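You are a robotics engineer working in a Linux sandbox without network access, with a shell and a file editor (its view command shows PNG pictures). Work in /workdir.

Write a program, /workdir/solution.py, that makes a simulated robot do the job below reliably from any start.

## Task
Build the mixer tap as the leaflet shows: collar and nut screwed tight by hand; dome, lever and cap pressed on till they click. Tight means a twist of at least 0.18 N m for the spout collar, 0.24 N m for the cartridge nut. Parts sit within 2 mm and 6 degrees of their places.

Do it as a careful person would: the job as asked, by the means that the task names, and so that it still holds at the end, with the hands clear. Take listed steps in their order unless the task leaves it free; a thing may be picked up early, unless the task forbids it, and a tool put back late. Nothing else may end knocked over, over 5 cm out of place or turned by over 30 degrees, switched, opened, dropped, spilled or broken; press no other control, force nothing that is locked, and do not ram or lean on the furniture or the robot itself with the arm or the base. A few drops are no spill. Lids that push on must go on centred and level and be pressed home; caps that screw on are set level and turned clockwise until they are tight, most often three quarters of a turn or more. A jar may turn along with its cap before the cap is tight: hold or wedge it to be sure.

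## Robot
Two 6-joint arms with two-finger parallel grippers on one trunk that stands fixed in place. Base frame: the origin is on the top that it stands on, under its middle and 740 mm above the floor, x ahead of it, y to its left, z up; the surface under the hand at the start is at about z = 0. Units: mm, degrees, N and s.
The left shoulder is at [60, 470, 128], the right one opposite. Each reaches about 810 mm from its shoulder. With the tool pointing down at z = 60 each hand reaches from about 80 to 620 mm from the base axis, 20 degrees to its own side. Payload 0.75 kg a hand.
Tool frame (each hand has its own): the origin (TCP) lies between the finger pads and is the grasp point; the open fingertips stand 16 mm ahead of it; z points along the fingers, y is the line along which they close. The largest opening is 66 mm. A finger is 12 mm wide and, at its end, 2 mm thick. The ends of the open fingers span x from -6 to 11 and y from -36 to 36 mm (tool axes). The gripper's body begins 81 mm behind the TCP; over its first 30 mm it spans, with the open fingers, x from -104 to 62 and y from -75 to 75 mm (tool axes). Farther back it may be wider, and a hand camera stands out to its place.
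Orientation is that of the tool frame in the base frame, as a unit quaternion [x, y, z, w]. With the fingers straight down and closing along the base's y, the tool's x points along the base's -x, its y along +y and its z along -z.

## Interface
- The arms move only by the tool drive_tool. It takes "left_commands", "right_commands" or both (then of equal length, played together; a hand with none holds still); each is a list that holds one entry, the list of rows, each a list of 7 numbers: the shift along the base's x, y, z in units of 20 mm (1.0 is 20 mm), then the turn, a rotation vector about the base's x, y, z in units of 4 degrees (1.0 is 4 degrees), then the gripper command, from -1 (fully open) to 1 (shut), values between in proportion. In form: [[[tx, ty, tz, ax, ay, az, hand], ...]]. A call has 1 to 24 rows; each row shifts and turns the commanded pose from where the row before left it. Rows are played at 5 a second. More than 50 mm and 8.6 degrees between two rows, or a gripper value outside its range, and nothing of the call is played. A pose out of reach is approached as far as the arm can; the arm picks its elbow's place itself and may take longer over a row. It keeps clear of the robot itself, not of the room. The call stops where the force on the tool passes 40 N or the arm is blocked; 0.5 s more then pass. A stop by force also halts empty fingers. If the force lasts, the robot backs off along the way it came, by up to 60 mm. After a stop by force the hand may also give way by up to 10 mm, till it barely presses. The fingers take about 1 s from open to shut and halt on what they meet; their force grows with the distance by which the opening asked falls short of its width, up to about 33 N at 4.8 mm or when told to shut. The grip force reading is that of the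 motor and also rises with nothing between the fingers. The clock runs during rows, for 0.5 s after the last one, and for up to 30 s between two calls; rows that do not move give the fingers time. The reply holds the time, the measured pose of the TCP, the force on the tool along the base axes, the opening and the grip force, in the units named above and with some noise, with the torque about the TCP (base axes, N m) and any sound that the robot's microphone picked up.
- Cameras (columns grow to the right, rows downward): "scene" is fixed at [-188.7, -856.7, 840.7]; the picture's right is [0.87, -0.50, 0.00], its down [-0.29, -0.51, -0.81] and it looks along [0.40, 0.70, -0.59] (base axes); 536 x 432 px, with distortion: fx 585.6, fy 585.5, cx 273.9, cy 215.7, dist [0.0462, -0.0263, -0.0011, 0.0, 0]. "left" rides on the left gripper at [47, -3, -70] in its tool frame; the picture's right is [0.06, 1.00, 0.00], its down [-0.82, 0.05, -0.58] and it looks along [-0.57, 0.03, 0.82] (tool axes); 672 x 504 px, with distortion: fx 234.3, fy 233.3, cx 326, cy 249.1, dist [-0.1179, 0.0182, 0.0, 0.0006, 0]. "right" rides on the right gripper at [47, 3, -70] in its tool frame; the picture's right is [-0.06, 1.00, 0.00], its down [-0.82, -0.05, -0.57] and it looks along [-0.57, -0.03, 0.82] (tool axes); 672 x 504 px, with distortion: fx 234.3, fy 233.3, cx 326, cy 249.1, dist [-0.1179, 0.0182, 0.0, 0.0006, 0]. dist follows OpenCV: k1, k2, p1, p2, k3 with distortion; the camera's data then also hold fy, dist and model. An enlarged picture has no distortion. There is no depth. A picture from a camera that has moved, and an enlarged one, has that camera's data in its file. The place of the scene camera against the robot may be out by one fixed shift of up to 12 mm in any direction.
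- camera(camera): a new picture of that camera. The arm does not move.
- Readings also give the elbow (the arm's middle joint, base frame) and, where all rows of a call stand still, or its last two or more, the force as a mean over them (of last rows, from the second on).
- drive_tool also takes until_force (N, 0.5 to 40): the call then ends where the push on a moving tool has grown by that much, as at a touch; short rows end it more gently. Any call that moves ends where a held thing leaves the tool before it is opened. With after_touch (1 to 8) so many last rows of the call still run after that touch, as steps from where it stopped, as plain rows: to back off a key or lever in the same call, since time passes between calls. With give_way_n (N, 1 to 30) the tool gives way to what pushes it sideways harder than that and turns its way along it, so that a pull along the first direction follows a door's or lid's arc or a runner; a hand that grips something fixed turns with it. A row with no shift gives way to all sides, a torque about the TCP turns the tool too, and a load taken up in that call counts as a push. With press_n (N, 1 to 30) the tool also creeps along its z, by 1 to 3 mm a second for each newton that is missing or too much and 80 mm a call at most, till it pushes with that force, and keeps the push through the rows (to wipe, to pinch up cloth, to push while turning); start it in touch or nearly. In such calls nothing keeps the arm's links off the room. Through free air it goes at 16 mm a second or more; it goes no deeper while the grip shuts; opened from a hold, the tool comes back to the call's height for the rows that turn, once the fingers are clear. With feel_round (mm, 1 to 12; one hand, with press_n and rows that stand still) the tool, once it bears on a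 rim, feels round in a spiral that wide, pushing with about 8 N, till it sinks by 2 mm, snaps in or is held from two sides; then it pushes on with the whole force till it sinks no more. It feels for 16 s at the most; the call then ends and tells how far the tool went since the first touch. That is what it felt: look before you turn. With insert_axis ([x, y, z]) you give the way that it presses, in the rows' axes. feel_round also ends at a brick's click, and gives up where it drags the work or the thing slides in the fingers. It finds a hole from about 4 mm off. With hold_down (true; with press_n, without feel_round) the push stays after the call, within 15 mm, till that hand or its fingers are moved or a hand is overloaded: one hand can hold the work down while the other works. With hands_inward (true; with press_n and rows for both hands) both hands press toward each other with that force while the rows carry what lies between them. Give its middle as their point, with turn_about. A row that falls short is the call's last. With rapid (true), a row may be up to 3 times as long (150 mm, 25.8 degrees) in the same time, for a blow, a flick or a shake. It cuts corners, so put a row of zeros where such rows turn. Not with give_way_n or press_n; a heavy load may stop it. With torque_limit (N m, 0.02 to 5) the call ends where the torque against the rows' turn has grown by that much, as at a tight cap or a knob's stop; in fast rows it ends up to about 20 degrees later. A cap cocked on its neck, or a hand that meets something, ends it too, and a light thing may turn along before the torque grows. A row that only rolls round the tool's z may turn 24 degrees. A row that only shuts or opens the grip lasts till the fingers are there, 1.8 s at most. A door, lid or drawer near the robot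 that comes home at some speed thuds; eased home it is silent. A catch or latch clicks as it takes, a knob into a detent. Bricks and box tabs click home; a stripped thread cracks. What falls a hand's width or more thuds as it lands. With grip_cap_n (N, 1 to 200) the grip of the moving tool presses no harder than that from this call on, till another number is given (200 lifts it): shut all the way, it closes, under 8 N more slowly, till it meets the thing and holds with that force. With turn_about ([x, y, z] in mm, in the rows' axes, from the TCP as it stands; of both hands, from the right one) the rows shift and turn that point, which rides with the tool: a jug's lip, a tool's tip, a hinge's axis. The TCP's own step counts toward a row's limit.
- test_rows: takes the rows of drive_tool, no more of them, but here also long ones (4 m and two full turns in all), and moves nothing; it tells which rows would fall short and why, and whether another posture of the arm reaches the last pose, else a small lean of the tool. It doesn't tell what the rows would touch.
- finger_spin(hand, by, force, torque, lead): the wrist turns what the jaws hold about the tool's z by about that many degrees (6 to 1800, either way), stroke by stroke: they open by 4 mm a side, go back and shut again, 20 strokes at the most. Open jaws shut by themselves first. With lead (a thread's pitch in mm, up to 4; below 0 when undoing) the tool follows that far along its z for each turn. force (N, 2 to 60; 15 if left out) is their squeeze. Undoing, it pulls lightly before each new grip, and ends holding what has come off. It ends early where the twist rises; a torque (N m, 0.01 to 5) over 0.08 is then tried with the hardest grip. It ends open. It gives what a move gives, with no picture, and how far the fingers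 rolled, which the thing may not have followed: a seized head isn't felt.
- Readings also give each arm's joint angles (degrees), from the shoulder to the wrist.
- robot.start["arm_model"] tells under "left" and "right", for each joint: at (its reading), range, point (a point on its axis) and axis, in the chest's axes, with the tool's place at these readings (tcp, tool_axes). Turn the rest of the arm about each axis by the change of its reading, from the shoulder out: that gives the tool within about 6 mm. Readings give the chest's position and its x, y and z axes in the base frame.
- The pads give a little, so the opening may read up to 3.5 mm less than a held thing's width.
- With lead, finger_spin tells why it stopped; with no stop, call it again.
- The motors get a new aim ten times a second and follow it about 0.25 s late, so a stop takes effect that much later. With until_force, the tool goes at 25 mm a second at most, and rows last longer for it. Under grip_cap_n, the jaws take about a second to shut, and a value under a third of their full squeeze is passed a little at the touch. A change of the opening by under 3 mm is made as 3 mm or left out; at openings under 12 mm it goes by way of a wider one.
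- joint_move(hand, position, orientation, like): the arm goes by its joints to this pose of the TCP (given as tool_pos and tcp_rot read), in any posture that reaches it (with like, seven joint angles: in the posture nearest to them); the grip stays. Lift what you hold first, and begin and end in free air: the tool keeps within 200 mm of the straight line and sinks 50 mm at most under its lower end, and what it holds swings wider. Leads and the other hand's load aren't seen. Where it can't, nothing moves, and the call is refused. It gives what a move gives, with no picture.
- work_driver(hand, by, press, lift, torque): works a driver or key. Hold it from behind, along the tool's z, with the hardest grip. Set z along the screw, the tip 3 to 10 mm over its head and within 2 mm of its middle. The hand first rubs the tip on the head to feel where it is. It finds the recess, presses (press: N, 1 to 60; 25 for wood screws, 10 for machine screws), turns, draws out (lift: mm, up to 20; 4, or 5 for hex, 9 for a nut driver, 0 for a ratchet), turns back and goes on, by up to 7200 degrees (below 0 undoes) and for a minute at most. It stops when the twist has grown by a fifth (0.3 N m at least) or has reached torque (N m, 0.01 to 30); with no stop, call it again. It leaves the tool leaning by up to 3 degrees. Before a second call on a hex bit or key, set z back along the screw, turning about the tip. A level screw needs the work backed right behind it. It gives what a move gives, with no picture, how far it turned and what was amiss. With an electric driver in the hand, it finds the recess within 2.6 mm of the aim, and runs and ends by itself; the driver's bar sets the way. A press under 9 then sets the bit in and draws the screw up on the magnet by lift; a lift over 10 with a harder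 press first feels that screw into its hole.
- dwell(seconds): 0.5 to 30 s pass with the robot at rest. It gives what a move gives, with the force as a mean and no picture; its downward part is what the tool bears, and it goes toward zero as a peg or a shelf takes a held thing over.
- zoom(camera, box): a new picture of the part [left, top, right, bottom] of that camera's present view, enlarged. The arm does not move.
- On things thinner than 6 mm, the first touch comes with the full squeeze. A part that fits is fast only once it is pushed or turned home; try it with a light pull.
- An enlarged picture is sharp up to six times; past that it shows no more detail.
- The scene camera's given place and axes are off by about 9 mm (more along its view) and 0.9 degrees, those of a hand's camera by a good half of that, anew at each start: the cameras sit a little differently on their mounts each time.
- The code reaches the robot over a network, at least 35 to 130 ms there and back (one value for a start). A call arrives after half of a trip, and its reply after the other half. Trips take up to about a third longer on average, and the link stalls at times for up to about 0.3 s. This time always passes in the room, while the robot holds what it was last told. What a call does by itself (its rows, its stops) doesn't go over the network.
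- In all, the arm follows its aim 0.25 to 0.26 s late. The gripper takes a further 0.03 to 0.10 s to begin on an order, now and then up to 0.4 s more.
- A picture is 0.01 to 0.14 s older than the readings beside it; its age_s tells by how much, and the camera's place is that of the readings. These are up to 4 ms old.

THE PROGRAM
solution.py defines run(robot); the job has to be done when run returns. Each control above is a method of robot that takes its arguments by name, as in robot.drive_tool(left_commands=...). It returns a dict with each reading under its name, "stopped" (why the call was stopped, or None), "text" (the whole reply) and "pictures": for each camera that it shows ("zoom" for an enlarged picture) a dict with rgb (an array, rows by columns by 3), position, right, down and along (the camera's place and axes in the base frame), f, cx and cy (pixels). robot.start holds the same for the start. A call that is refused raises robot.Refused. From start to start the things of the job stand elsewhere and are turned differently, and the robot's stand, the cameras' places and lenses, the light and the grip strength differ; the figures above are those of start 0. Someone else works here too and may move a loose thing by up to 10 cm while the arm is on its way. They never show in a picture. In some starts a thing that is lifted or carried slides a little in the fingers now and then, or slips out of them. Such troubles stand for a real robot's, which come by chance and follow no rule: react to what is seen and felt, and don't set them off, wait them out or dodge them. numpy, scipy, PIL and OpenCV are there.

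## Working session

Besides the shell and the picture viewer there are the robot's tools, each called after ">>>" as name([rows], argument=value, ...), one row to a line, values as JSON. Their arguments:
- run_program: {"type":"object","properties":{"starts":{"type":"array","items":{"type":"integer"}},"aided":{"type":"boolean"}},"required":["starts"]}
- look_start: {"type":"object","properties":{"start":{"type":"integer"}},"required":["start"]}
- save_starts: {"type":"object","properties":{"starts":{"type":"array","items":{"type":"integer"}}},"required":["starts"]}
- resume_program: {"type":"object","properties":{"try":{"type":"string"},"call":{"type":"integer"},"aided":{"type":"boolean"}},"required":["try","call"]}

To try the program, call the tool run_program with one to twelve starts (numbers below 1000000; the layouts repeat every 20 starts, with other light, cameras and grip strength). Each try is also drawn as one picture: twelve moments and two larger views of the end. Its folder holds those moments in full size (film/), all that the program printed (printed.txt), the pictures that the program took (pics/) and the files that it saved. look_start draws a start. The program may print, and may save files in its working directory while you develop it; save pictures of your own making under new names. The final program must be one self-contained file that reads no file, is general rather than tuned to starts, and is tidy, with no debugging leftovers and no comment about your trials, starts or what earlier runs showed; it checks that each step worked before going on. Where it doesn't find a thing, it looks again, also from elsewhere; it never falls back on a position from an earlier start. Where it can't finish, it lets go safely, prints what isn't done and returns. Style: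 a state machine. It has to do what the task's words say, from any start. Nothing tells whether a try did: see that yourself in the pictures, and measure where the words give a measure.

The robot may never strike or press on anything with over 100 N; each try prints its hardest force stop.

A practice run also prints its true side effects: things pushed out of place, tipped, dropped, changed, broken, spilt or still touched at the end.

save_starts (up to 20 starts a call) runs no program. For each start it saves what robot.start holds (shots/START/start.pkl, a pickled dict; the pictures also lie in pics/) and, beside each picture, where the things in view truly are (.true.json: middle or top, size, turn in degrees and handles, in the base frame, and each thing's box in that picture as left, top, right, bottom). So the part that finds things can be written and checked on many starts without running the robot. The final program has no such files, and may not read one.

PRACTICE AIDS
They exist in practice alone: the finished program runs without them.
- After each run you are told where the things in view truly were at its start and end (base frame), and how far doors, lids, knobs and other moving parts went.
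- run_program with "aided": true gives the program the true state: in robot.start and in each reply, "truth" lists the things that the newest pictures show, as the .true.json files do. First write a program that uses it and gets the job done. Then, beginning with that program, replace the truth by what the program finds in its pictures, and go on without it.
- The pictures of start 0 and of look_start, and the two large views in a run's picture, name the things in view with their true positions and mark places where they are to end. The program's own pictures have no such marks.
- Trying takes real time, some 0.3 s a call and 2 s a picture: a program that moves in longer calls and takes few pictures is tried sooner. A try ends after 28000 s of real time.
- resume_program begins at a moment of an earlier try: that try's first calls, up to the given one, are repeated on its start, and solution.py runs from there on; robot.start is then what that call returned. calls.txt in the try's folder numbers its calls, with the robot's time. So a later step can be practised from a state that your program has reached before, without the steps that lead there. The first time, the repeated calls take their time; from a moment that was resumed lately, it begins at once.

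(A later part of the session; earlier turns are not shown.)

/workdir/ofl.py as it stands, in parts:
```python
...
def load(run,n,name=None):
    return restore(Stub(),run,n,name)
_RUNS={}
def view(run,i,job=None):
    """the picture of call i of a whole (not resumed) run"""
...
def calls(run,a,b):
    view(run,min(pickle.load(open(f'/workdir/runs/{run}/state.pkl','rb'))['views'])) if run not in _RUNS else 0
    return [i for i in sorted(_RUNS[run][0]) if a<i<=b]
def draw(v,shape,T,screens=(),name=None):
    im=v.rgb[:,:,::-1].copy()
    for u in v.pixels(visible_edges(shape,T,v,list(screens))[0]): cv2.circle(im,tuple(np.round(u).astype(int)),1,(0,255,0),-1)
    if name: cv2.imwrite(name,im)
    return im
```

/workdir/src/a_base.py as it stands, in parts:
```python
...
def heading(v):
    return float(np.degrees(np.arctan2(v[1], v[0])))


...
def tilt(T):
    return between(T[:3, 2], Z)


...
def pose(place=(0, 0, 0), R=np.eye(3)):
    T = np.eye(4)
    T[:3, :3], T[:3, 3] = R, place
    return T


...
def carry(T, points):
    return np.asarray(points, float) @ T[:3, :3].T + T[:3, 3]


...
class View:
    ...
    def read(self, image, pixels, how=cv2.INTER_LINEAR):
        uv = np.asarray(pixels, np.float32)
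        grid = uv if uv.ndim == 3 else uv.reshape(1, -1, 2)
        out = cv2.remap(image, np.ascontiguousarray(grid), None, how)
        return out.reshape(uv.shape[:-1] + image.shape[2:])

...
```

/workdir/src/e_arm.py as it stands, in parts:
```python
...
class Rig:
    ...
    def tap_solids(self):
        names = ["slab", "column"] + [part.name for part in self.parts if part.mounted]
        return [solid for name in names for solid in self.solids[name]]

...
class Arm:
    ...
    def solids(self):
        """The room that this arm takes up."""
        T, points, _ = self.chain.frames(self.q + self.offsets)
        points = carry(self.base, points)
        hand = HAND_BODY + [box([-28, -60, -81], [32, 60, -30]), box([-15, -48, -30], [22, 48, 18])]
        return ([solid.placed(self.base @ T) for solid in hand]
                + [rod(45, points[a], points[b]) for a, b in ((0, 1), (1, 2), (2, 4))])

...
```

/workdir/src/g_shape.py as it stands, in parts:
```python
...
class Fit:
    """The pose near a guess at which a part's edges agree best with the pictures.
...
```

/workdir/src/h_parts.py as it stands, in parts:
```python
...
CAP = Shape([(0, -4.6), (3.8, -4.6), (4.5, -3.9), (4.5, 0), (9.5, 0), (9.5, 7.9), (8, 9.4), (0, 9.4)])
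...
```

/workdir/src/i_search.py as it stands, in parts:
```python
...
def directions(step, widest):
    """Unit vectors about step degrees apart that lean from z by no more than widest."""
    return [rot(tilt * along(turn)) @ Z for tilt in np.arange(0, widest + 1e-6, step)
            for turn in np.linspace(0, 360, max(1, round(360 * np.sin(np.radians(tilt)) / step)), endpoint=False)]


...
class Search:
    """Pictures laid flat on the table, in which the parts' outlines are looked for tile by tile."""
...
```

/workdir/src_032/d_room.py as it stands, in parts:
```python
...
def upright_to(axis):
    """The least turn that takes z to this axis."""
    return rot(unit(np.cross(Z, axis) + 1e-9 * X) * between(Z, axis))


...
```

```bash
cd /workdir && grep -v "^   #" runs/034_start201/log.txt | cut -c1-200 | head -130
```

```text
    runners cartridge [(0.43, [135.0, 8.0, 11.0]), (0.16, [120.0, 32.0, 36.0]), (0.13, [136.0, -2.0, 19.0])]
    runners nut [(0.53, [142.0, -121.0, 12.0]), (0.26, [131.0, -125.0, 16.0]), (0.14, [224.0, -387.0, 0.0])]
    runners cap [(0.85, [-40.0, -250.0, 25.0]), (0.45, [93.0, -259.0, 25.0]), (0.39, [58.0, -259.0, 25.0])]
    runners spout [(0.72, [122.0, 171.0, 12.0]), (0.12, [-99.0, 254.0, 12.0]), (0.11, [100.0, 270.0, 23.0])]
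    runners lower slide ring [(0.97, [99.0, 270.0, 24.0]), (0.9, [9.0, 269.0, 24.0]), (0.87, [100.0, 269.0, 24.0])]
    runners upper slide ring [(0.9, [9.0, 269.0, 24.0]), (0.84, [10.0, 270.0, 24.0]), (0.83, [-94.0, 257.0, 22.0])]
    runners dome [(0.86, [150.0, -195.0, 12.0]), (0.47, [126.0, -255.0, 12.0]), (0.41, [-92.0, 253.0, 18.0])]
    runners collar [(0.85, [-94.0, 257.0, 12.0]), (0.46, [-90.0, 255.0, 12.0]), (0.34, [-28.0, -159.0, 12.0])]
    runners lever [(0.68, [120.0, -261.0, 12.0]), (0.13, [-226.0, 445.0, 4.0]), (0.12, [-226.0, -415.0, 4.0])]
    runners nest [(0.52, [-30.0, -159.0, 10.0]), (0.19, [136.0, -382.0, 8.0]), (0.18, [144.0, 48.0, 8.0])]
STATE choose spout left call 53 t 133.3 real 283
STATE examine spout left call 53 t 133.3 real 283
   examined 0.53 615 [-0.74 -0.44  2.52 -0.23 -2.78 -1.72]
   part [120.76 170.56  14.52] tilt 2.8 yaw 0.3 truth d [ 0.8 -0.4 -0.7] tilt 2 yaw 0.0 open 66.1
STATE grasp spout left call 56 t 167.3 real 344
   plan left yaw -81 lean 31 pad [ 0.   0.  42.5]
   refit spout 0.55 622 [-0.11  0.6  -0.89  1.32  0.93 -0.91]
        miss [-0.23 -1.12 -8.32] side 1.08
        miss [-0.6  -0.57 -2.78] side 0.83
        miss [-0.02 -0.48 -0.3 ] side 0.41
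   at part [ 0.01 -0.46 -0.3  -0.1   0.17  0.02] [-0.9  1.1  1.9]
   refit spout 0.59 355 [ 0.35 -1.47 -0.67 -2.06 -0.66 -0.1 ]
   part [119.27 171.02  67.17] tilt 2.2 yaw -1.3 truth d [-0.2 -1.  -0.1] tilt 2 yaw -1.0 open 51.0
STATE bring spout left call 68 t 194.8 real 423
   setting 0.3 6
SETBACK spout bring dropped in row 11
STATE recover spout left call 70 t 204.2 real 449
STATE scan spout left call 72 t 207.8 real 456
    runners cartridge [(0.47, [135.0, 8.0, 11.0]), (0.14, [117.0, 28.0, 36.0]), (0.12, [120.0, -8.0, 11.0])]
    runners nut [(0.58, [142.0, -121.0, 12.0]), (0.26, [129.0, -118.0, 19.0]), (0.14, [222.0, -383.0, 4.0])]
    runners cap [(0.87, [-40.0, -249.0, 23.0]), (0.35, [74.0, 212.0, 25.0]), (0.35, [-30.0, -157.0, 15.0])]
    runners spout [(0.36, [-110.0, 257.0, 65.0]), (0.21, [-98.0, 264.0, 20.0]), (0.19, [10.0, 271.0, 25.0])]
    runners lower slide ring [(0.93, [10.0, 270.0, 24.0]), (0.87, [10.0, 269.0, 24.0]), (0.72, [98.0, 270.0, 26.0])]
    runners upper slide ring [(0.72, [98.0, 270.0, 26.0]), (0.59, [99.0, 269.0, 24.0]), (0.56, [153.0, -196.0, 18.0])]
    runners dome [(0.87, [150.0, -196.0, 12.0]), (0.42, [128.0, -259.0, 12.0]), (0.37, [212.0, 237.0, 0.0])]
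    runners collar [(0.34, [-30.0, -157.0, 12.0]), (0.27, [210.0, 236.0, 6.0]), (0.26, [125.0, -259.0, 18.0])]
    runners lever [(0.78, [120.0, -261.0, 12.0]), (0.07, [216.0, 36.0, 0.0]), (0.02, [210.0, 243.0, 0.0])]
STATE choose spout left call 94 t 252.3 real 622
STATE examine spout left call 94 t 252.3 real 622
   either way 0.33 158 0.32 23
   examined 0.33 652 [ -2.17  10.72  -0.22 -17.12  -5.39   0.99]
SETBACK spout examine it is not where it was seen
STATE recover spout left call 98 t 288.9 real 699
STATE scan spout left call 100 t 301.1 real 720
    runners cartridge [(0.47, [134.0, 10.0, 11.0]), (0.22, [148.0, -4.0, 36.0]), (0.15, [117.0, 31.0, 36.0])]
    runners nut [(0.51, [142.0, -121.0, 12.0]), (0.28, [131.0, -127.0, 16.0]), (0.16, [228.0, -389.0, 7.0])]
    runners cap [(0.83, [-42.0, -250.0, 25.0]), (0.4, [-34.0, -163.0, 17.0]), (0.39, [120.0, -270.0, 17.0])]
    runners spout [(0.17, [101.0, 270.0, 20.0]), (0.16, [1.0, 280.0, 65.0]), (0.16, [10.0, 269.0, 20.0])]
    runners lower slide ring [(0.86, [-98.0, 266.0, 24.0]), (0.82, [10.0, 270.0, 24.0]), (0.76, [10.0, 268.0, 18.0])]
    runners upper slide ring [(0.82, [10.0, 270.0, 24.0]), (0.76, [10.0, 268.0, 18.0]), (0.73, [102.0, 268.0, 18.0])]
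    runners dome [(0.84, [148.0, -196.0, 12.0]), (0.46, [126.0, -255.0, 12.0]), (0.45, [100.0, 269.0, 23.0])]
    runners collar [(0.7, [100.0, 269.0, 12.0]), (0.62, [100.0, 272.0, 18.0]), (0.36, [-30.0, -159.0, 12.0])]
    runners lever [(0.7, [120.0, -259.0, 12.0]), (0.32, [119.0, 200.0, 20.0]), (0.09, [224.0, -137.0, 8.0])]
STATE choose spout left call 121 t 344.4 real 874
SETBACK spout choose it was not found
STATE recover spout left call 121 t 344.4 real 874
STATE scan spout left call 123 t 377.3 real 929
    runners cartridge [(0.45, [134.0, 8.0, 11.0]), (0.15, [120.0, 30.0, 36.0]), (0.14, [141.0, -5.0, 19.0])]
    runners nut [(0.53, [142.0, -121.0, 12.0]), (0.26, [134.0, -124.0, 16.0]), (0.14, [309.0, -367.0, 0.0])]
    runners cap [(0.81, [-42.0, -250.0, 25.0]), (0.44, [93.0, -259.0, 25.0]), (0.41, [60.0, -259.0, 25.0])]
    runners spout [(0.28, [-101.0, 263.0, 62.0]), (0.21, [-97.0, 265.0, 15.0]), (0.19, [13.0, 271.0, 25.0])]
    runners lower slide ring [(0.93, [9.0, 269.0, 24.0]), (0.86, [9.0, 270.0, 24.0]), (0.85, [99.0, 272.0, 24.0])]
    runners upper slide ring [(0.85, [99.0, 272.0, 24.0]), (0.82, [-97.0, 264.0, 18.0]), (0.61, [99.0, 269.0, 24.0])]
    runners dome [(0.84, [150.0, -195.0, 12.0]), (0.48, [126.0, -255.0, 12.0]), (0.43, [-99.0, 266.0, 23.0])]
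    runners collar [(0.85, [-98.0, 264.0, 12.0]), (0.37, [-98.0, 270.0, 12.0]), (0.34, [-28.0, -159.0, 12.0])]
    runners lever [(0.68, [120.0, -259.0, 12.0]), (0.11, [-227.0, -414.0, 4.0]), (0.11, [-226.0, 449.0, 8.0])]
STATE choose spout left call 144 t 422.0 real 1101
SETBACK spout choose it was not found
STATE recover spout left call 144 t 422.0 real 1101
STATE scan spout left call 146 t 454.9 real 1148
    runners cartridge [(0.46, [134.0, 8.0, 11.0]), (0.13, [153.0, -9.0, 17.0]), (0.13, [110.0, -18.0, 11.0])]
    runners nut [(0.56, [142.0, -121.0, 12.0]), (0.27, [131.0, -126.0, 16.0]), (0.15, [218.0, -409.0, 4.0])]
    runners cap [(0.88, [-40.0, -249.0, 25.0]), (0.36, [75.0, 213.0, 25.0]), (0.33, [-32.0, -159.0, 15.0])]
    runners spout [(0.38, [-110.0, 257.0, 65.0]), (0.22, [-98.0, 264.0, 20.0]), (0.19, [-13.0, 266.0, 66.0])]
    runners lower slide ring [(0.93, [10.0, 270.0, 24.0]), (0.88, [10.0, 269.0, 24.0]), (0.72, [98.0, 272.0, 24.0])]
    runners upper slide ring [(0.72, [98.0, 272.0, 24.0]), (0.6, [99.0, 269.0, 24.0]), (0.58, [153.0, -196.0, 18.0])]
    runners dome [(0.87, [150.0, -196.0, 12.0]), (0.43, [129.0, -262.0, 12.0]), (0.37, [212.0, 237.0, 0.0])]
    runners collar [(0.33, [-30.0, -157.0, 12.0]), (0.28, [210.0, 236.0, 6.0]), (0.27, [125.0, -259.0, 18.0])]
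    runners lever [(0.79, [120.0, -259.0, 12.0]), (0.04, [218.0, 36.0, 0.0]), (0.02, [206.0, 243.0, 0.0])]
STATE choose spout left call 167 t 498.7 real 1319
STATE examine spout left call 167 t 498.7 real 1319
   either way 0.33 157 0.3 23
   examined 0.33 654 [ -2.19   5.33  -4.39 -10.79  -8.2    2.15]
SETBACK spout examine it is not where it was seen
STATE recover spout left call 171 t 535.2 real 1389
STATE scan spout left call 173 t 547.1 real 1407
    runners cartridge [(0.47, [134.0, 10.0, 11.0]), (0.22, [148.0, -3.0, 36.0]), (0.15, [117.0, 29.0, 36.0])]
    runners nut [(0.5, [142.0, -121.0, 12.0]), (0.26, [131.0, -127.0, 16.0]), (0.14, [226.0, -385.0, 4.0])]
    runners cap [(0.83, [-42.0, -250.0, 25.0]), (0.39, [-34.0, -163.0, 17.0]), (0.38, [120.0, -270.0, 17.0])]
    runners spout [(0.32, [93.0, 220.0, 59.0]), (0.28, [93.0, 221.0, 12.0]), (0.18, [10.0, 269.0, 20.0])]
    runners lower slide ring [(0.86, [10.0, 270.0, 24.0]), (0.83, [-99.0, 263.0, 18.0]), (0.81, [10.0, 269.0, 22.0])]
    runners upper slide ring [(0.83, [-99.0, 263.0, 18.0]), (0.75, [102.0, 268.0, 18.0]), (0.6, [102.0, 270.0, 18.0])]
    runners dome [(0.84, [148.0, -196.0, 12.0]), (0.45, [98.0, 271.0, 23.0]), (0.44, [126.0, -255.0, 12.0])]
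    runners collar [(0.73, [100.0, 269.0, 12.0]), (0.61, [100.0, 272.0, 18.0]), (0.36, [-30.0, -160.0, 12.0])]
    runners lever [(0.71, [120.0, -259.0, 12.0]), (0.06, [212.0, 246.0, 0.0]), (0.02, [218.0, 36.0, 0.0])]
STATE choose spout left call 194 t 590.9 real 1577
STATE give_up spout left call 194 t 590.9 real 1577
RESULT spout FAILED 22
STATE choose lever left call 194 t 590.9 real 1577
STATE examine lever left call 194 t 590.9 real 1577
   examined 0.58 393 [ 0.18 -0.6   0.14  0.09 -2.99  0.75]
   part [ 120.18 -260.1    12.14] tilt 3.0 yaw 0.7 truth d [-0.6  0.7  1.5] tilt 2 yaw 0.0 open 66.1
STATE grasp lever right call 197 t 626.1 real 1639
   plan right yaw 32 lean 33 pad [ 0.  0. 14.]
   refit lever 0.61 369 [-0.06  0.12  0.05  0.04 -0.05 -0.19]
        miss [ -0.39  -0.46 -10.37] side 0.29
        miss [ 0.    0.78 -3.27] side -0.7
        miss [ 0.27  1.28 -0.78] side -1.05
   at part [ 0.31  1.25 -0.78  0.09  0.14  0.28] [0.5 0.3 1.5]
   refit lever 0.57 275 [ 0.75 -0.1   0.91  1.32  0.09  2.07]
   part [ 120.67 -261.71   44.49] tilt 3.0 yaw 2.4 truth d [-1.3 -0.1  2. ] tilt 2 yaw 2.0 open 37.1
STATE bring lever right call 209 t 647.4 real 1702
   setting 0.3 0
SETBACK lever bring dropped in row 7
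STATE recover lever right call 211 t 654.7 real 1723
STATE scan lever right call 213 t 658.3 real 1731
    runners cartridge [(0.46, [135.0, 8.0, 11.0]), (0.13, [130.0, 13.0, 19.0]), (0.13, [153.0, -6.0, 19.0])]
    runners nut [(0.56, [142.0, -121.0, 12.0]), (0.27, [131.0, -126.0, 16.0]), (0.15, [218.0, -409.0, 4.0])]
    runners cap [(0.89, [-40.0, -249.0, 23.0]), (0.43, [-8.0, -208.0, 17.0]), (0.39, [60.0, -220.0, 25.0])]
    runners spout [(0.24, [-102.0, 261.0, 12.0]), (0.15, [86.0, 218.0, 18.0]), (0.11, [-4.0, 269.0, 12.0])]
    runners lower slide ring [(0.91, [10.0, 270.0, 24.0]), (0.85, [9.0, 269.0, 24.0]), (0.83, [-99.0, 264.0, 24.0])]
    runners upper slide ring [(0.83, [-99.0, 264.0, 24.0]), (0.74, [98.0, 270.0, 26.0]), (0.6, [99.0, 269.0, 24.0])]
    runners dome [(0.83, [150.0, -196.0, 12.0]), (0.4, [100.0, 269.0, 23.0]), (0.4, [102.0, 274.0, 18.0])]
    runners collar [(0.69, [100.0, 272.0, 12.0]), (0.53, [100.0, 269.0, 12.0]), (0.34, [-30.0, -165.0, 12.0])]
    runners lever [(0.61, [93.0, -229.0, 20.0]), (0.58, [91.0, -224.0, 16.0]), (0.54, [86.0, -226.0, 40.0])]
STATE choose lever right call 235 t 702.1 real 1912
STATE examine lever right call 235 t 702.1 real 1912
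   either way 0.6 22 0.46 159
   examined 0.6 444 [-0.61  2.96 -2.02  8.05  0.42  3.61]
   part [  92.74 -226.34   17.89] tilt 21.9 yaw -10.0 truth d [-0.2  0.5  1.5] tilt 22 yaw -11.0 open 66.1
```

View /workdir/runs/034_start201/film.png

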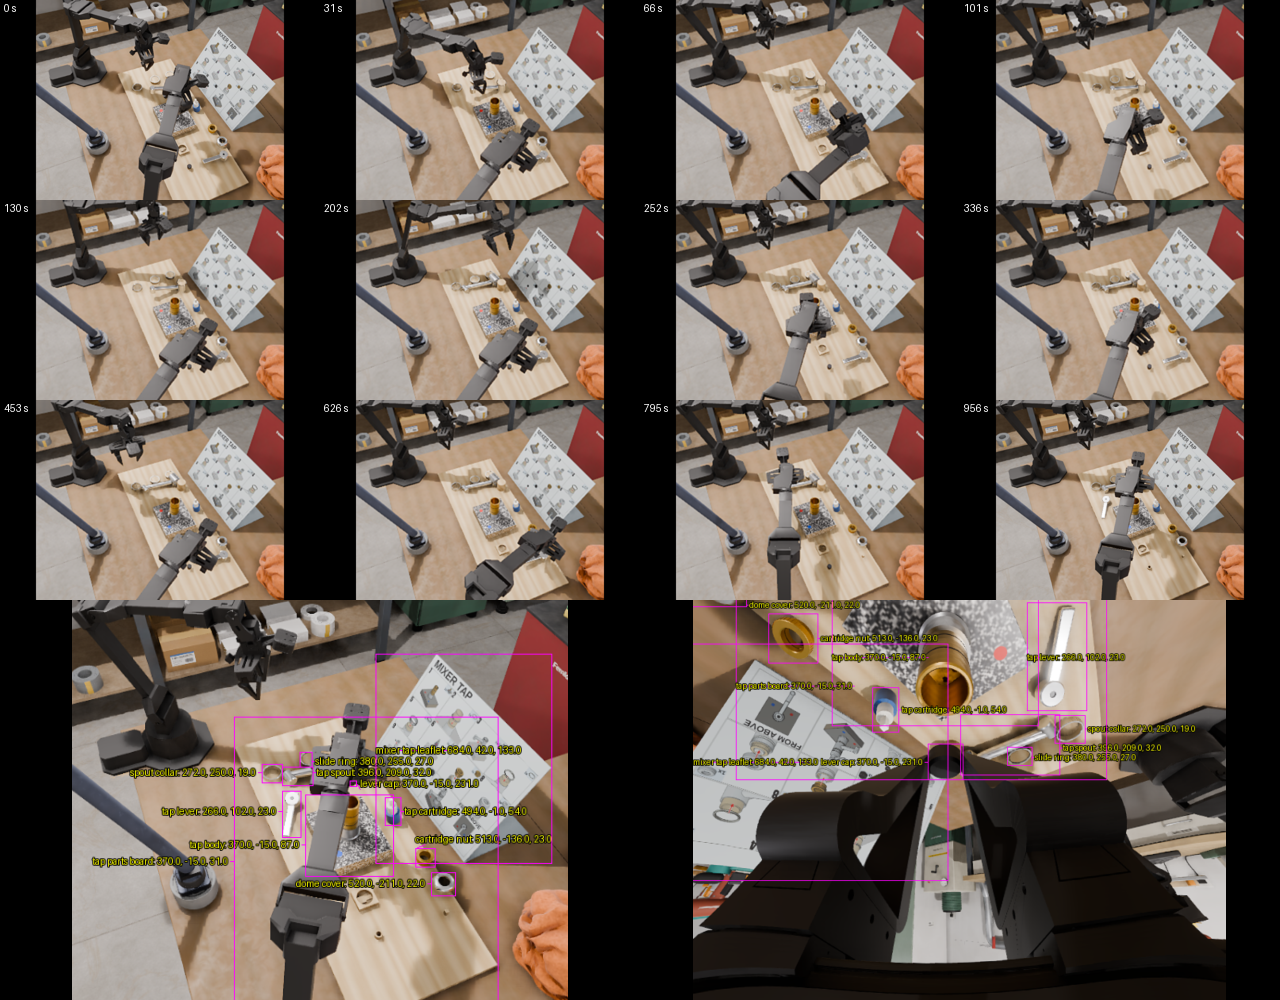

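```bash
cd /workdir && cat src/g_shape.py src/i_search.py
```

```text
# ---------------------------------------------------------------- fitting a part's edges to pictures

class Shape:
    """The edges of a part: a turned body (its section as radius, height) and rods or bars on it."""

    def __init__(self, section, extras=(), skip=()):
        self.section, self.extras = np.array(section, float), list(extras)
        runs = np.roll(self.section, -1, 0) - self.section
        bends = np.array([between(np.r_[a, 0], np.r_[b, 0]) for a, b in zip(np.roll(runs, 1, 0), runs)])
        self.circles = [(r, z) for (r, z), bend in zip(self.section, bends) if bend > 30 and r > 1 and (r, z) not in skip]
        self.walls = [(a + share * run, unit([run[1], -run[0]])) for a, run in zip(self.section, runs) if run[1] > 0
                      for share in (np.arange(int(size(run) / 2.5) + 1) + 0.5) / (int(size(run) / 2.5) + 1)]
        self.radius, self.low, self.high = self.section[:, 0].max(), self.section[:, 1].min(), self.section[:, 1].max()
        body = np.zeros((int(10 * (self.high - self.low)) + 21, int(10 * self.radius) + 21), np.uint8)
        outline = np.round((self.section - [0, self.low]) * 10 + 10).astype(np.int32)
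        self.body = cv2.erode(cv2.fillPoly(body, [outline], 1), np.ones((3, 3)))
        self.solids = [drum(self.radius, self.low, self.high)] + self.extras
        self.skin = np.vstack([solid.skin(10.0) for solid in self.solids])
        self.middle = (self.skin.min(0) + self.skin.max(0)) / 2
        self.core = (self.low + self.high) / 2 * Z
        self.hull = np.array([r * along(angle) + z * Z for r, z in self.section for angle in range(0, 360, 20)])
        top = self.section[self.section[:, 1] == self.high, 0]
        self.face, self.halo = (np.array([r * along(angle) + self.high * Z for angle in range(0, 360, 20)])
                                for r in (max(top.mean(), top.max() - 3), self.radius + 4))
        self.pivot = (self.high if self.high < 30 else self.core[2]) * Z
        self.turned = Shape(section, skip=skip) if extras else self
        self.sketches = {}

    def stepped(self, T, step):
        """A pose after a small shift and turn along the part's own axes."""
        return T @ shifted(turned(np.eye(4), step[3:], self.pivot), step[:3])

    def flipped(self, T):
        """The pose with the widest wall in the same place, but the other way up."""
        wall = self.section[self.section[:, 0] > self.radius - 0.2, 1]
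        return T @ pose((wall.min() + wall.max()) * Z, rot(180 * X))

    def contains(self, points):
        row = np.clip((points[..., 2] - self.low) * 10 + 10.5, 0, self.body.shape[0] - 1).astype(int)
        column = np.clip(np.hypot(points[..., 0], points[..., 1]) * 10 + 10.5, 12, self.body.shape[1] - 1).astype(int)
        return np.any([self.body[row, column] > 0] + [extra.distance(points) < -0.3 for extra in self.extras], 0)

    def edges(self, eye):
        """Points on the edges that show from an eye in the part's own frame, and their normals."""
        points, runs = [], []
        for r, z in self.circles:
            angles = np.radians(np.linspace(0, 360, int(2 * r) + 8, endpoint=False))
            points.append(np.c_[r * np.cos(angles), r * np.sin(angles), np.full_like(angles, z)])
            runs.append(np.c_[-np.sin(angles), np.cos(angles), 0 * angles])
        for (r, z), (out, up) in self.walls:
            cosine = (r - up * (eye[2] - z) / out) / (size(eye[:2]) + 1e-9)
            for angle in np.degrees(np.arccos(cosine)) * np.array([-1, 1]) if abs(cosine) < 1 else ():
                way = along(heading(eye) + angle)
                points.append([r * way + z * Z])
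                runs.append([np.cross(out * way + up * Z, eye - r * way - z * Z)])
        for extra in self.extras:
            for a, b in extra.lines(eye):
                shares = np.linspace(0.04, 0.96, int(size(b - a) / 3) + 2)
                points.append(a + np.outer(shares, b - a))
                runs.append(np.tile(b - a, (len(shares), 1)))
        points, runs = np.vstack(points), np.vstack(runs)
        rays = unit(eye - points)
        shown = ~self.contains(points[:, None] + rays[:, None] * np.geomspace(0.4, 90, 44)[:, None]).any(1)
        return points[shown], unit(np.cross(runs, rays))[shown]

    def sketch(self, eye):
        """Fewer and rougher edges of a turned body, which are kept for eyes at the same angle to it."""
        angle = 3 * round(between(eye - self.core, Z) / 3)
        if angle not in self.sketches:
            points, normals = self.edges(self.core + 350 * rot(angle * Y) @ Z)
            some = np.linspace(0, len(points) - 1, min(90, len(points))).astype(int)
            self.sketches[angle] = points[some], normals[some]
        R = rot(heading(eye) * Z)
        return [vectors @ R.T for vectors in self.sketches[angle]]


def visible_edges(shape, T, view, screens):
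    """The part's edges that neither the fingers nor other solids hide from a view."""
    points, normals = shape.edges(carry(inverse(T), view.eye))
    points, normals = carry(T, points), normals @ T[:3, :3].T
    shown = view.shows(view.pixels(points))
    if screens:
        samples = points[:, None] + unit(view.eye - points)[:, None] * np.geomspace(2, 120, 24)[:, None]
        for solid in screens:
            shown &= solid.distance(samples).min(1) > 0
    return points[shown], normals[shown]


def edge_strength(view, points, normals, offsets):
    """How sharp an edge the picture has at each offset along the normals, from 0 to 1."""
    runs = unit(np.cross(normals, view.eye - points))
    pixel = size(view.eye - points.mean(0)) / view.f[0]
    step = offsets[1] - offsets[0]
    extra = int(np.ceil(4 * pixel / step)) + 1
    line = points[:, None] + normals[:, None] * (offsets[0] + step * np.arange(-extra, len(offsets) + extra))[:, None]
    colours = sum(view.read(view.tones, view.pixels(line + runs[:, None] * s)) for s in (-0.8, -0.27, 0.27, 0.8)) / 4
    fine, broad = (gaussian_filter1d(colours, max(0.5, width * pixel / step), 1, order=1) for width in (0.7, 2.0))
    sharp = np.maximum(np.linalg.norm(fine, axis=-1) - np.linalg.norm(broad, axis=-1), 0)[:, extra:-extra] * pixel / step
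    return sharp / (sharp + 0.012)


class Evidence:
    """The edges that pictures have near those of a part in a supposed pose."""

    def __init__(self, shape, views, T, span, screens):
        self.step = max(0.08, span / 50)
        self.offsets = np.arange(-span, span, self.step)
        found = [(view, *visible_edges(shape, T, view, screens)) for view in views]
        found = [(points, normals, edge_strength(view, points, normals, self.offsets))
                 for view, points, normals in found if len(points) > 5]
        self.count = sum(len(points) for points, _, _ in found)
        if found:
            points, normals, self.strength = (np.vstack(column) for column in zip(*found))
            points, normals = carry(inverse(T), points) - shape.pivot, normals @ T[:3, :3]
            self.slopes = np.c_[normals, np.radians(np.cross(points, normals))]

    def _look_up(self, table, steps):
        cells = np.round((steps @ self.slopes.T - self.offsets[0]) / self.step).astype(int)
        return table[np.arange(self.count), np.clip(cells, 0, len(self.offsets) - 1)]

    def draw_in(self, steps, widths, before, spread):
        """Lets each of many small changes of the pose settle on the nearest edges."""
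        squares = (self.slopes[:, :, None] * self.slopes[:, None]).reshape(-1, 36)
        for width in widths:
            mass, moment = (gaussian_filter1d(self.strength * factor, width / self.step, 1, mode="constant") * 2.5 * width
                            for factor in (1, self.offsets))
            aims, weights = moment / (mass + 1e-9), mass / (mass + 0.08) / (3 * width) ** 2
            for _ in range(3):
                weight = self._look_up(weights, steps)
                pull = (weight * self._look_up(aims, steps)) @ self.slopes - before / spread ** 2
                steps = np.linalg.solve((weight @ squares).reshape(-1, 6, 6) + np.diag(spread ** -2), pull[..., None])[..., 0]
        return steps

    def scores(self, steps):
        near = maximum_filter1d(self.strength, 2 * round(0.3 / self.step) + 1, 1)
        return self._look_up(near, steps).mean(1) - near.mean() / 2


class Fit:
    """The pose near a guess at which a part's edges agree best with the pictures.

    spread tells how far off the guess may be along each of its own axes (mm) and about it (degrees).
    """

    def __init__(self, shape, views, guess, spread=(2, 2, 2, 3, 3, 3), screens=()):
        self.T, self.score, self.count = guess, 0.0, 0
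        spread = np.array(spread, float)
        reach = spread[:3].max() + np.radians(spread[3:].max()) * shape.radius / 2
        evidence = Evidence(shape, views, guess, 2.5 * reach + 1.5, screens)
        if not evidence.count:
            return
        chance, steps, best = np.random.default_rng(0), np.zeros((1, 6)), -np.inf
        for scatter, width in ((1.1, max(0.6, reach / 4)), (0.7, 0.7), (0.6, 0.5), (0.4, 0.5)):
            tries = steps[chance.integers(len(steps), size=160)] + chance.normal(size=(160, 6)) * spread * scatter
            steps = evidence.draw_in(np.vstack([steps, tries]), np.geomspace(width, 0.35, 3), np.zeros(6), 2 * spread)
            merits, kept = evidence.scores(steps) - 0.004 * np.square(steps / spread).sum(1), []
            for _ in range(6):
                kept.append(steps[merits.argmax()])
                merits[np.abs((steps - kept[-1]) @ evidence.slopes.T).mean(1) < 0.3] = -np.inf
            steps = np.array(kept)
        for total in steps[:3]:
            T = shape.stepped(guess, total)
            for widths in ((0.6, 0.45, 0.35), (0.3, 0.25)):
                close = Evidence(shape, views, T, 3.0, screens)
                if not close.count:
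                    break
                step = close.draw_in(np.zeros((1, 6)), widths, total, 2 * spread)
                T, total, score = shape.stepped(T, step[0]), total + step[0], float(close.scores(step)[0])
            else:
                merit = score - 0.004 * np.square(total / spread).sum()
                if merit > best:
                    self.T, self.score, self.count, best = T, score, close.count, merit


def pinpoint(shape, views, guess, screens):
    """The fit from a rough guess, whose lean may be well off."""
    fits = []
    for axis in directions(18, 18):
        T = shape.stepped(guess, np.r_[0, 0, 0, rotvec(upright_to(axis))])
        fits.append(Fit(shape.turned, views, T, (2.5, 2.5, 2.5, 6, 6, 0.01), screens))
        if fits[-1].score > 0.55:
            break
    return Fit(shape.turned, views, max(fits, key=lambda fit: fit.score).T, (1, 1, 1.5, 3, 3, 0.01), screens)


# ---------------------------------------------------------------- searching the table

LEAFLET_LEAN = 36.0


def directions(step, widest):
    """Unit vectors about step degrees apart that lean from z by no more than widest."""
    return [rot(tilt * along(turn)) @ Z for tilt in np.arange(0, widest + 1e-6, step)
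            for turn in np.linspace(0, 360, max(1, round(360 * np.sin(np.radians(tilt)) / step)), endpoint=False)]


def warmth(view, pixels):
    """How much redder than the grey slab the picture is: wood has about 0.4."""
    tones = view.read(view.tones, pixels)
    return tones[..., 0] - tones[..., 2] - view.arm.white


def unhidden(eye, points, screens):
    samples = points[..., None, :] + (eye - points)[..., None, :] * np.linspace(0.0, 0.9, 22)[:, None]
    return np.all([solid.distance(samples).min(-1) > 0 for solid in screens], 0)


def swung(shape, T, views):
    """A part turned about its own axis so that its bar lies on a grey band, and how clear that band is."""
    bar = shape.extras[0]
    line = carry(bar.T, np.outer(np.linspace(-0.7, 0.7, 12), bar.half[1] * Z if bar.is_round else bar.half[0] * X))
    poses, merits = [T @ pose(R=rot(angle * Z)) for angle in range(0, 360, 2)], np.zeros(180)
    points = np.array([carry(P, line) for P in poses])
    for view in views:
        aside = 17 * unit(np.cross(points[:, -1:] - points[:, :1], points - view.eye))
        left, middle, right = (warmth(view, view.pixels(points + side * aside)) for side in (-1, 0, 1))
        merits += (np.clip(np.minimum(left, right) - middle, -0.1, 0.3) * view.shows(view.pixels(points))).mean(1)
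    merits = gaussian_filter1d(merits / max(1, len(views)), 1.5, mode="wrap")
    return merits.max(), poses[merits.argmax()]


def keyed(T, view, least=0.08):
    """The cartridge turned about its own axis so that its red dot lies toward its -x, if either dot shows."""
    shoulder = np.array([[r * along(angle) + 39 * Z for r in (13.7, 14.7, 15.7)] for angle in range(0, 360, 2)])
    pixels, rays = view.pixels(carry(T, shoulder)), unit(carry(inverse(T), view.eye) - shoulder)
    hidden = CARTRIDGE.contains(shoulder[..., None, :] + rays[..., None, :] * np.linspace(1, 60, 40)[:, None]).any(-1)
    shown = (view.shows(pixels) & ~hidden).all(1)
    red, green, blue = gaussian_filter1d(view.read(view.tones, pixels).mean(1), 2, 0, mode="wrap").T
    merits = np.zeros(180)
    for tint, half_turns in ((blue - green, 0), ((red - green) / 3, 1)):
        spot = np.where(shown, tint - np.maximum(np.roll(tint, 9), np.roll(tint, -9)), 0)
        merits += np.roll(np.maximum(spot, 0), 90 * half_turns)
    say('    key', 2 * merits.argmax(), round(merits.max(), 3), 'next', round(np.roll(merits, -merits.argmax())[10:-10].max(), 3))
    return T @ pose(R=rot(2 * merits.argmax() * Z)) if merits.max() > least else T


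def find_leaflet(views):
    """The room that the leaflet's stand takes up, found by the straight foot of its grey face; None if it isn't seen."""
    grid = level_grid(BOARD_HALF[0], 380, -480, 480, 0, 2.0)
    pixels = [view.pixels(grid) for view in views]
    shown = np.array([view.shows(where) for view, where in zip(views, pixels)])
    grey = (np.array([np.abs(warmth(view, where)) < 0.2 for view, where in zip(views, pixels)]) & shown).sum(0)
    grey = cv2.morphologyEx(np.uint8(grey > 0.5 * shown.sum(0)), cv2.MORPH_CLOSE, np.ones((3, 3)))
    count, labels, stats, _ = cv2.connectedComponentsWithStats(cv2.morphologyEx(grey, cv2.MORPH_OPEN, np.ones((21, 21))))
    if count < 2:
        return None
    face = labels == 1 + stats[1:, cv2.CC_STAT_AREA].argmax()
    columns = np.flatnonzero(face.any(0))
    foot = grid[face.argmax(0)[columns], columns]
    slope, offset = theilslopes(foot[:, 0], foot[:, 1])[:2]
    ends = foot[np.abs(foot[:, 0] - slope * foot[:, 1] - offset) < 8][[0, -1], 1]
    place = np.array([offset + slope * ends.mean() - 2, ends.mean(), 0])
    half = (ends[1] - ends[0]) / 2 * np.hypot(1, slope) + 4
    stand = pose(place, rot(-np.degrees(np.arctan(slope)) * Z) @ rot(LEAFLET_LEAN * Y))
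    return box([0, -half, -20], [150, half, 335]).placed(stand)


class Search:
    """Pictures laid flat on the table, in which the parts' outlines are looked for tile by tile."""

    CELL, TILE, LEVEL, RIM = 1.5, 30, 24.0, 60

    def __init__(self, views, board, screens):
        self.views, self.screens = views, screens
        self.grid = level_grid(-360, 405, -540, 540, self.LEVEL, self.CELL)
        self.ground = np.float32(BOARD_TOP * (board.distance(self.grid * [1, 1, 0.25]) < 0))
        self.fields, warmths, self.worths = (np.array(column) for column in zip(*map(self._lay_flat, views)))
        best = np.argsort(-self.worths, 0)[:3]
        self.warmth = np.median(np.take_along_axis(warmths * (self.worths > 0), best, 0), 0)
        spots = slice(self.RIM + self.TILE // 2, -self.RIM, self.TILE)
        self.tiles = [(middle, self.views_of(middle)) for middle in self.grid[spots, spots].reshape(-1, 3)]

    def _lay_flat(self, view):
        """For each cell: its edge (strength and doubled angle) and its greyness, its warmth, and its worth."""
        pixels = view.pixels(self.grid)
        tones, shown, warm = view.read(view.tones, pixels), view.shows(pixels), warmth(view, pixels)
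        rough, down, across = self.grid[::5, ::5], *np.gradient(pixels[::5, ::5], axis=(0, 1))
        worth = np.sqrt(np.abs(down[..., 0] * across[..., 1] - down[..., 1] * across[..., 0]))
        worth *= unit(view.eye - rough)[..., 2] * unhidden(view.eye, rough, self.screens + view.screens)
        worth = cv2.resize(worth.astype(np.float32), shown.shape[::-1]) * shown
        fine, broad = (cv2.Sobel(image, -1, 0, 1) / 8 + 1j * cv2.Sobel(image, -1, 1, 0) / 8
                       for image in (tones, blur(tones, 2.0)))
        sharp = np.maximum(np.linalg.norm(fine, axis=-1) - np.linalg.norm(broad, axis=-1), 0)
        doubled = np.square(fine).sum(-1)
        edge = doubled / (np.abs(doubled) + 1e-9) * sharp / (sharp + 0.02) * (worth > 0)
        layers = blur(edge.real, 0.7) + 1j * blur(edge.imag, 0.7), -np.where(worth > 0, np.clip(warm, 0, 0.55), 0.45)
        return np.array(layers, np.complex64), warm, worth

    def _windows(self, points, span):
        """The first cells of the squares of that many cells that have these points in their middles."""
        cells = np.round((points[..., :2] - self.grid[0, 0, :2]) / self.CELL).astype(int) - span // 2
        return np.moveaxis(np.clip(cells, 0, np.array(self.grid.shape[:2]) - span), -1, 0)

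    def _round(self, maps, place):
        i, j = self._windows(place, 48)
        return maps[..., i:i + 48:3, j:j + 48:3]

    def views_of(self, place, most=3):
        """The numbers of the pictures that show a place best, from different sides."""
        worths = self._round(self.worths, place).reshape(len(self.views), -1)
        worths = worths.mean(1) * (worths > 0).mean(1) ** 4
        chosen = []
        while len(chosen) < most and worths.max() > 0.5:
            chosen.append(worths.argmax())
            worths = worths * [min(1, between(view.eye - place, self.views[chosen[-1]].eye - place) / 15)
                               for view in self.views]
        return chosen

    def _slide(self, part, T, index, span):
        """How well an outline and a grey top agree with one picture, for each shift over a square."""
        eye, shape = self.views[index].eye, part.shape.turned
        points, normals = shape.sketch(carry(inverse(T), eye))
        normals, greyness = normals @ T[:3, :3].T, (part.tint == "grey" and abs(T[2, 2]) > 0.7) / len(shape.face)
        weights = np.r_[np.exp(-2j * np.arctan2(normals[:, 1], normals[:, 0])) / len(points),
                        np.repeat([greyness, -greyness], len(shape.face))]
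        layers = 1 * (np.arange(len(weights)) >= len(points))
        points = carry(T, np.vstack([points, shape.face, shape.halo]))
        i, j = self._windows(eye + (points - eye) * ((self.LEVEL - eye[2]) / (points[:, 2:] - eye[2])), span)
        windows = sliding_window_view(self.fields[index], (span, span), (1, 2))[layers, i, j]
        return np.tensordot(weights.astype(np.complex64), windows, 1).real

    def _in_tile(self, part, middle, chosen, axes):
        """The best score of a part's turned body in one tile, and its pose; it should rest on something."""
        best, margin, lifts, shape = (-1.0, None), 10, np.arange(-12.0, 15, 2.0), part.shape
        for axis in axes:
            R = upright_to(axis)
            T = pose(middle * [1, 1, 0] - R @ shape.core, R)
            T = raised(T, BOARD_TOP - carry(T, shape.hull)[:, 2].min())
            feet = carry(T, shape.hull)
            feet = feet[feet[:, 2] < 2 * BOARD_TOP]
            ground = sliding_window_view(self.ground, (self.TILE, self.TILE))[tuple(self._windows(feet, self.TILE))]
            afloat = lifts[:, None, None] - (ground - feet[:, 2, None, None]).max(0)
            afloat = np.minimum(np.abs(afloat), np.abs(afloat - part.stand * (axis[2] > 0.99) * (ground.min(0) > 0)))
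            total = -0.03 * np.clip(afloat - 1, 0, 8) - 0.002 * min(25, between(axis, Z))
            for index in chosen:
                ray = carry(T, shape.core) - self.views[index].eye
                cells = np.clip(np.round(np.outer(lifts, ray[:2] / -ray[2]) / self.CELL), -margin, margin).astype(int)
                slid = sliding_window_view(self._slide(part, T, index, self.TILE + 2 * margin), total.shape[1:])
                total += slid[cells[:, 0] + margin, cells[:, 1] + margin] / len(chosen)
            if total.max() > best[0]:
                k, *cell = np.unravel_index(total.argmax(), total.shape)
                best = total.max(), shifted(T, np.r_[(np.array(cell) - self.TILE // 2) * self.CELL, lifts[k]])
        return best

    def find(self, part, taken, widest):
        """The best score and pose for a part that leans by up to widest, clear of the solids that are taken."""
        tinted = {"blue": self.warmth < -0.4, "brass": self.warmth > 0.75}.get(part.tint, self.ground > -1)
        tiles = [tile for tile in self.tiles if len(tile[1]) > 1 and self._round(tinted, tile[0]).mean() > 0.03]
        for step, most in ((45, 16), (12.5, 5)):
            found = [(*self._in_tile(part, *tile, directions(step, widest)), tile) for tile in tiles]
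            found = [one for one in found if clearance(carry(one[1], part.shape.core), taken) > 0.5 * part.shape.radius]
            found = sorted(found, key=lambda one: -one[0])[:most]
            tiles = [tile for _, _, tile in found]
        found = [(score, T) for score, T, _ in found]
        if part.has_bar:
            found += [(score, part.shape.flipped(T)) for score, T in found if widest > 90]
            swings = [swung(part.shape, T, [self.views[k] for k in self.views_of(T[:3, 3], 4)]) for _, T in found]
            found = [(score + 2 * merit - 0.3, T) for (score, _), (merit, T) in zip(found, swings)]
        say('    runners', part.name, [(round(float(a), 2), U[:3, 3].round().tolist()) for a, U in sorted(found, key=lambda one: -one[0])[:3]])
        return max(found, key=lambda one: one[0], default=(0.0, None))


OVERVIEW = [(160, 110, -25, 32), (120, 260, 0, 22), (-100, 230, 0, 8), (20, 290, -70, 5), (-130, 200, -90, 5)]
LEAST_SCORES = {CARTRIDGE: 0.2, NUT: 0.33, CAP: 0.5, SPOUT: 0.3, RING: 0.5, DOME: 0.45, COLLAR: 0.35, LEVER: 0.3}


def overview(rig, swing):
    """Pictures of the whole table from above things that may be anywhere; swing turns the viewpoints."""
    rig.solids["unseen"] = [box([-260, -480, 0], [190, 480, 110])]
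    if "leaflet" not in rig.solids:
        rig.solids["unseen"].append(box([190, -480, 0], [600, 480, 290]))
    views = []
    try:
        for arm in sorted(rig.arms, key=is_parked):
            side = np.sign(arm.shoulder[1])
            park(arm.other)
            for x, y, yaw, lean in OVERVIEW:
                for distance in (320, 360):
                    T = arm.facing(np.array([x, side * y, BOARD_TOP]), distance, side * (yaw + swing), lean, aside=5)
                    q = arm.posture(T)
                    if q is not None and arm.route(q) is not None:
                        arm.travel(q, rest=4)
                        views.append(arm.picture())
                        break
    finally:
        del rig.solids["unseen"]
    return views


def find_parts(rig, views, ruled_out):
    """Looks for the leaflet's stand, the cartridge's nest and every loose part.

    A part that may have fallen can lie any way up, and is not within the solids that are ruled out.
    """
    leaflet = find_leaflet(views)
    if leaflet is not None:
        rig.solids["leaflet"] = [leaflet]
    if "leaflet" not in rig.solids:
        raise Setback("the leaflet's stand was not found")
    taken = rig.tap_solids()
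    search = Search(views, rig.solids["board"][0], taken + rig.solids["leaflet"])
    for shape, least in LEAST_SCORES.items():
        for part in rig.parts:
            if part.shape is shape and not part.mounted:
                widest = 180 if part.fallen else 100 if shape is CARTRIDGE else 25
                score, T = search.find(part, taken + ruled_out * part.fallen, widest)
                rig.note(part, T if score > least else None)
                taken = taken + rig.solids[part.name]
    if "nest" not in rig.solids:
        score, T = search.find(Part("nest", NEST, (0, 0, 0, 0), [(0, 0, 0)], tint="wood"), taken, 0)
        nested = [part.T for part in rig.parts if part.shape is CARTRIDGE and part.T is not None and tilt(part.T) < 7]
        for T in [T] if score > 0.4 else nested:
            rig.solids["nest"] = [box([-26, -26, 0], [26, 26, 24]).placed(pose(T[:3, 3] * [1, 1, 0]))]
```

```bash
cd /workdir && grep -H "slipped out\|leaves the tool\|left the" runs/0{29,30,31,32}_*/printed.txt | cut -c1-150; cat ofl.py
```

```text
runs/030_start0/printed.txt:spout, grasp: the right arm stopped: stopped in row 12 (right hand): the held thing left the tool; the commanded pose is n
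runs/030_start12/printed.txt:spout, grasp: the left arm stopped: stopped in row 14 (left hand): the held thing left the tool; the commanded pose is no
runs/030_start2/printed.txt:collar, bring: the left arm stopped: stopped in row 15 (left hand): the held thing left the tool; the commanded pose is no
runs/031_start111/printed.txt:nut, bring: the right arm stopped: stopped in row 1 (right hand): the held thing left the tool; the commanded pose is no
runs/032_start104/printed.txt:upper slide ring, bring: the left arm stopped: stopped in row 11 (left hand): the held thing left the tool; the commande
runs/032_start104/printed.txt:cap, bring: the right arm stopped: stopped in row 13 (right hand): the held thing left the tool; the commanded pose is n
runs/032_start105/printed.txt:cartridge, bring: the right arm stopped: stopped in row 7 (right hand): the held thing left the tool; the commanded pose
runs/032_start115/printed.txt:cartridge, bring: the right arm stopped: stopped in row 7 (right hand): the held thing left the tool; the commanded pose
runs/032_start117/printed.txt:collar, bring: the right arm stopped: stopped in row 8 (right hand): the held thing left the tool; the commanded pose is
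"""dev: offline job from a checkpoint: job,state=load(run, call, name)"""
import os,sys,glob
os.chdir('/tmp')
for f in sorted(glob.glob('/workdir/src/*.py')): exec(compile(open(f).read(),f,'exec'))
os.chdir('/workdir'); say=print
class Stub:
    class Refused(Exception): pass
    start={}; log=[]
def load(run,n,name=None):
    return restore(Stub(),run,n,name)
_RUNS={}
def view(run,i,job=None):
    """the picture of call i of a whole (not resumed) run"""
    if run not in _RUNS:
        d='/workdir/runs/'+run; log=pickle.load(open(d+'/log.pkl','rb')); S=pickle.load(open(d+'/state.pkl','rb'))['views']
        files=sorted(glob.glob(d+'/pics/*.png'),key=lambda f:int(os.path.basename(f).split('_')[0])); pics=[(j,k,p) for j,(n,kw,r) in enumerate(log) for k,p in r['pictures'].items()]; M={}
        for kind in ('left','right','zoom'):
            fs=[f for f in files if f.endswith(f'_{kind}.png')]; ps=[x for x in pics if x[1]==kind]
            for f,(j,k,p) in zip(fs[::-1],ps[::-1]):
                if j in S: M[j]=(f,p,S[j])
        _RUNS[run]=M,log
    f,p,st=_RUNS[run][0][i]; p=dict(p); p['rgb']=cv2.imread(f)[:,:,::-1].copy(); v=View(p,st['T']); v.file,v.tool,v.q,v.st=f,st['tool'],st['q'],st
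    v.free=clear_of_fingers(v,st['tool'],st['opening'],1.0)
    if job: v.arm=next(a for a in job.rig.arms if a.hand==st['hand'])
    return v
def calls(run,a,b):
    view(run,min(pickle.load(open(f'/workdir/runs/{run}/state.pkl','rb'))['views'])) if run not in _RUNS else 0
    return [i for i in sorted(_RUNS[run][0]) if a<i<=b]
def draw(v,shape,T,screens=(),name=None):
    im=v.rgb[:,:,::-1].copy()
    for u in v.pixels(visible_edges(shape,T,v,list(screens))[0]): cv2.circle(im,tuple(np.round(u).astype(int)),1,(0,255,0),-1)
    if name: cv2.imwrite(name,im)
    return im
```

```bash
cd /workdir && cat > t45.py <<'EOF'
exec(open('ofl.py').read())
run='034_start201'
job,st=load(run,72,'scan'); rig=job.rig
ids=calls(run,72,94); print(ids)
views=[view(run,i,job) for i in ids]
log=_RUNS[run][1]
for n,kw,r in log[72:95]:
    t=[t for t in r.get('truth') or [] if t['name']=='tap spout']
    if t: print(t); break
S=Search(views,rig.solids['board'][0],rig.tap_solids()+rig.solids['leaflet'])
w=np.clip((S.warmth+0.2)*255,0,255).astype(np.uint8)
cv2.imwrite('v/a.png',cv2.resize(w[100:420,100:620][::-1,::-1],None,fx=2,fy=2))
print([v.file for v in views])
EOF
export OMP_NUM_THREADS=1 OPENBLAS_NUM_THREADS=1; python t45.py; python - <<'EOF'
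import glob,os
EOF
```

```text
[75, 77, 79, 81, 83, 86, 88, 90, 92, 94]
[{'name': 'tap spout', 'centre': [396.0, 209.0, 32.0], 'size': [52.0, 200.0, 84.0], 'yaw': -169.0, 'tilt': 90, 'foot_top_z': [-1.0, 66.0]}]
['/workdir/runs/034_start201/pics/096_left.png', '/workdir/runs/034_start201/pics/098_left.png', '/workdir/runs/034_start201/pics/100_left.png', '/workdir/runs/034_start201/pics/103_left.png', '/workdir/runs/034_start201/pics/105_left.png', '/workdir/runs/034_start201/pics/108_right.png', '/workdir/runs/034_start201/pics/111_right.png', '/workdir/runs/034_start201/pics/113_right.png', '/workdir/runs/034_start201/pics/115_right.png', '/workdir/runs/034_start201/pics/117_right.png']
```

View /workdir/v/a.png

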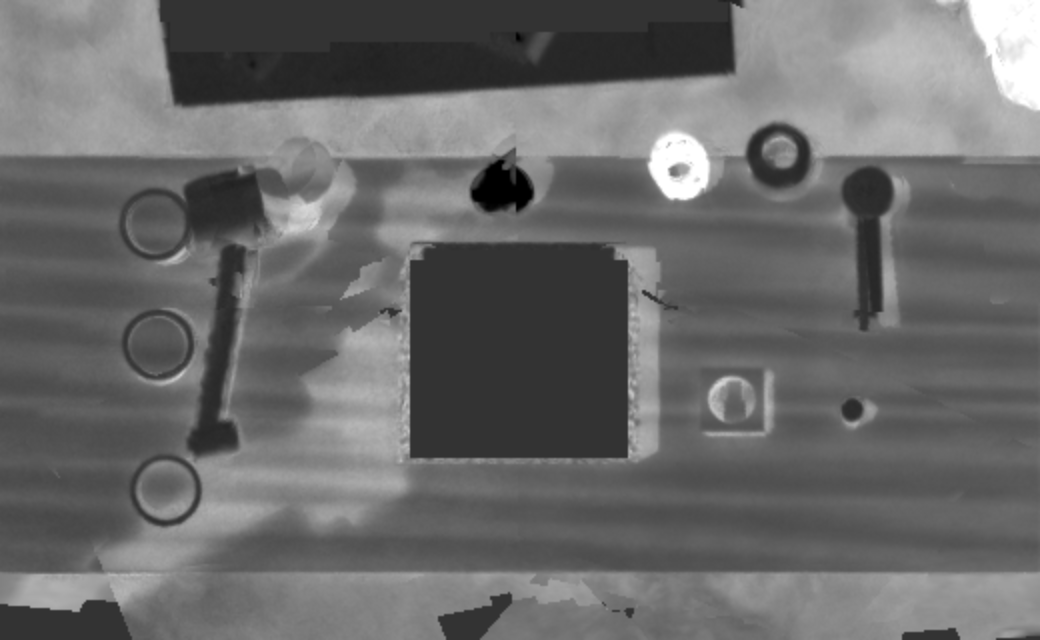

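```bash
cd /workdir && cat > t46.py <<'EOF'
exec(open('ofl.py').read())
run='034_start200'
job,st=load(run,118,'grasp'); rig=job.rig; part=job.part
ids=calls(run,115,136); print(ids); ims=[]
for i in ids:
    v=view(run,i,job)
    if 'zoom' not in v.file: continue
    ims.append(cv2.resize(v.rgb[:,:,::-1],(400,300)))
    if i<119:
        T=part.T; res=[]
        for axis in directions(20,180):
            G=pose(carry(T,CAP.core)-upright_to(axis)@CAP.core,upright_to(axis))
            f=Fit(CAP,[v],G,(2.5,2.5,2.5,8,8,0.01)); res.append((f.score,tilt(f.T),heading(f.T[:3,2]),f.count,f.T))
        res.sort(key=lambda r:-r[0]); print([tuple(np.round(r[:4],2)) for r in res[:12]])
        ims.append(cv2.resize(draw(v,CAP,res[0][4]),(400,300)))
while len(ims)%3: ims.append(ims[0]*0)
cv2.imwrite('v/a.png',np.vstack([np.hstack(ims[i:i+3]) for i in range(0,len(ims),3)]))
EOF
export OMP_NUM_THREADS=1 OPENBLAS_NUM_THREADS=1; time python t46.py | sed 's/np.float64//g'
```

```text
[118, 120, 128, 131, 132, 134, 135, 136]
[((0.65), (40.69), (109.97), (72.0)), ((0.65), (41.01), (110.18), (72.0)), ((0.65), (40.94), (109.07), (70.0)), ((0.65), (40.49), (109.08), (71.0)), ((0.55), (32.77), (124.2), (73.0)), ((0.52), (69.58), (-127.09), (70.0)), ((0.52), (70.3), (-121.47), (70.0)), ((0.52), (68.66), (-120.23), (70.0)), ((0.52), (71.91), (-124.42), (70.0)), ((0.5), (66.62), (178.46), (72.0)), ((0.5), (26.93), (100.07), (74.0)), ((0.5), (27.5), (-66.15), (72.0))]
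real	0m24.714s
user	0m24.152s
sys	0m0.279s
```

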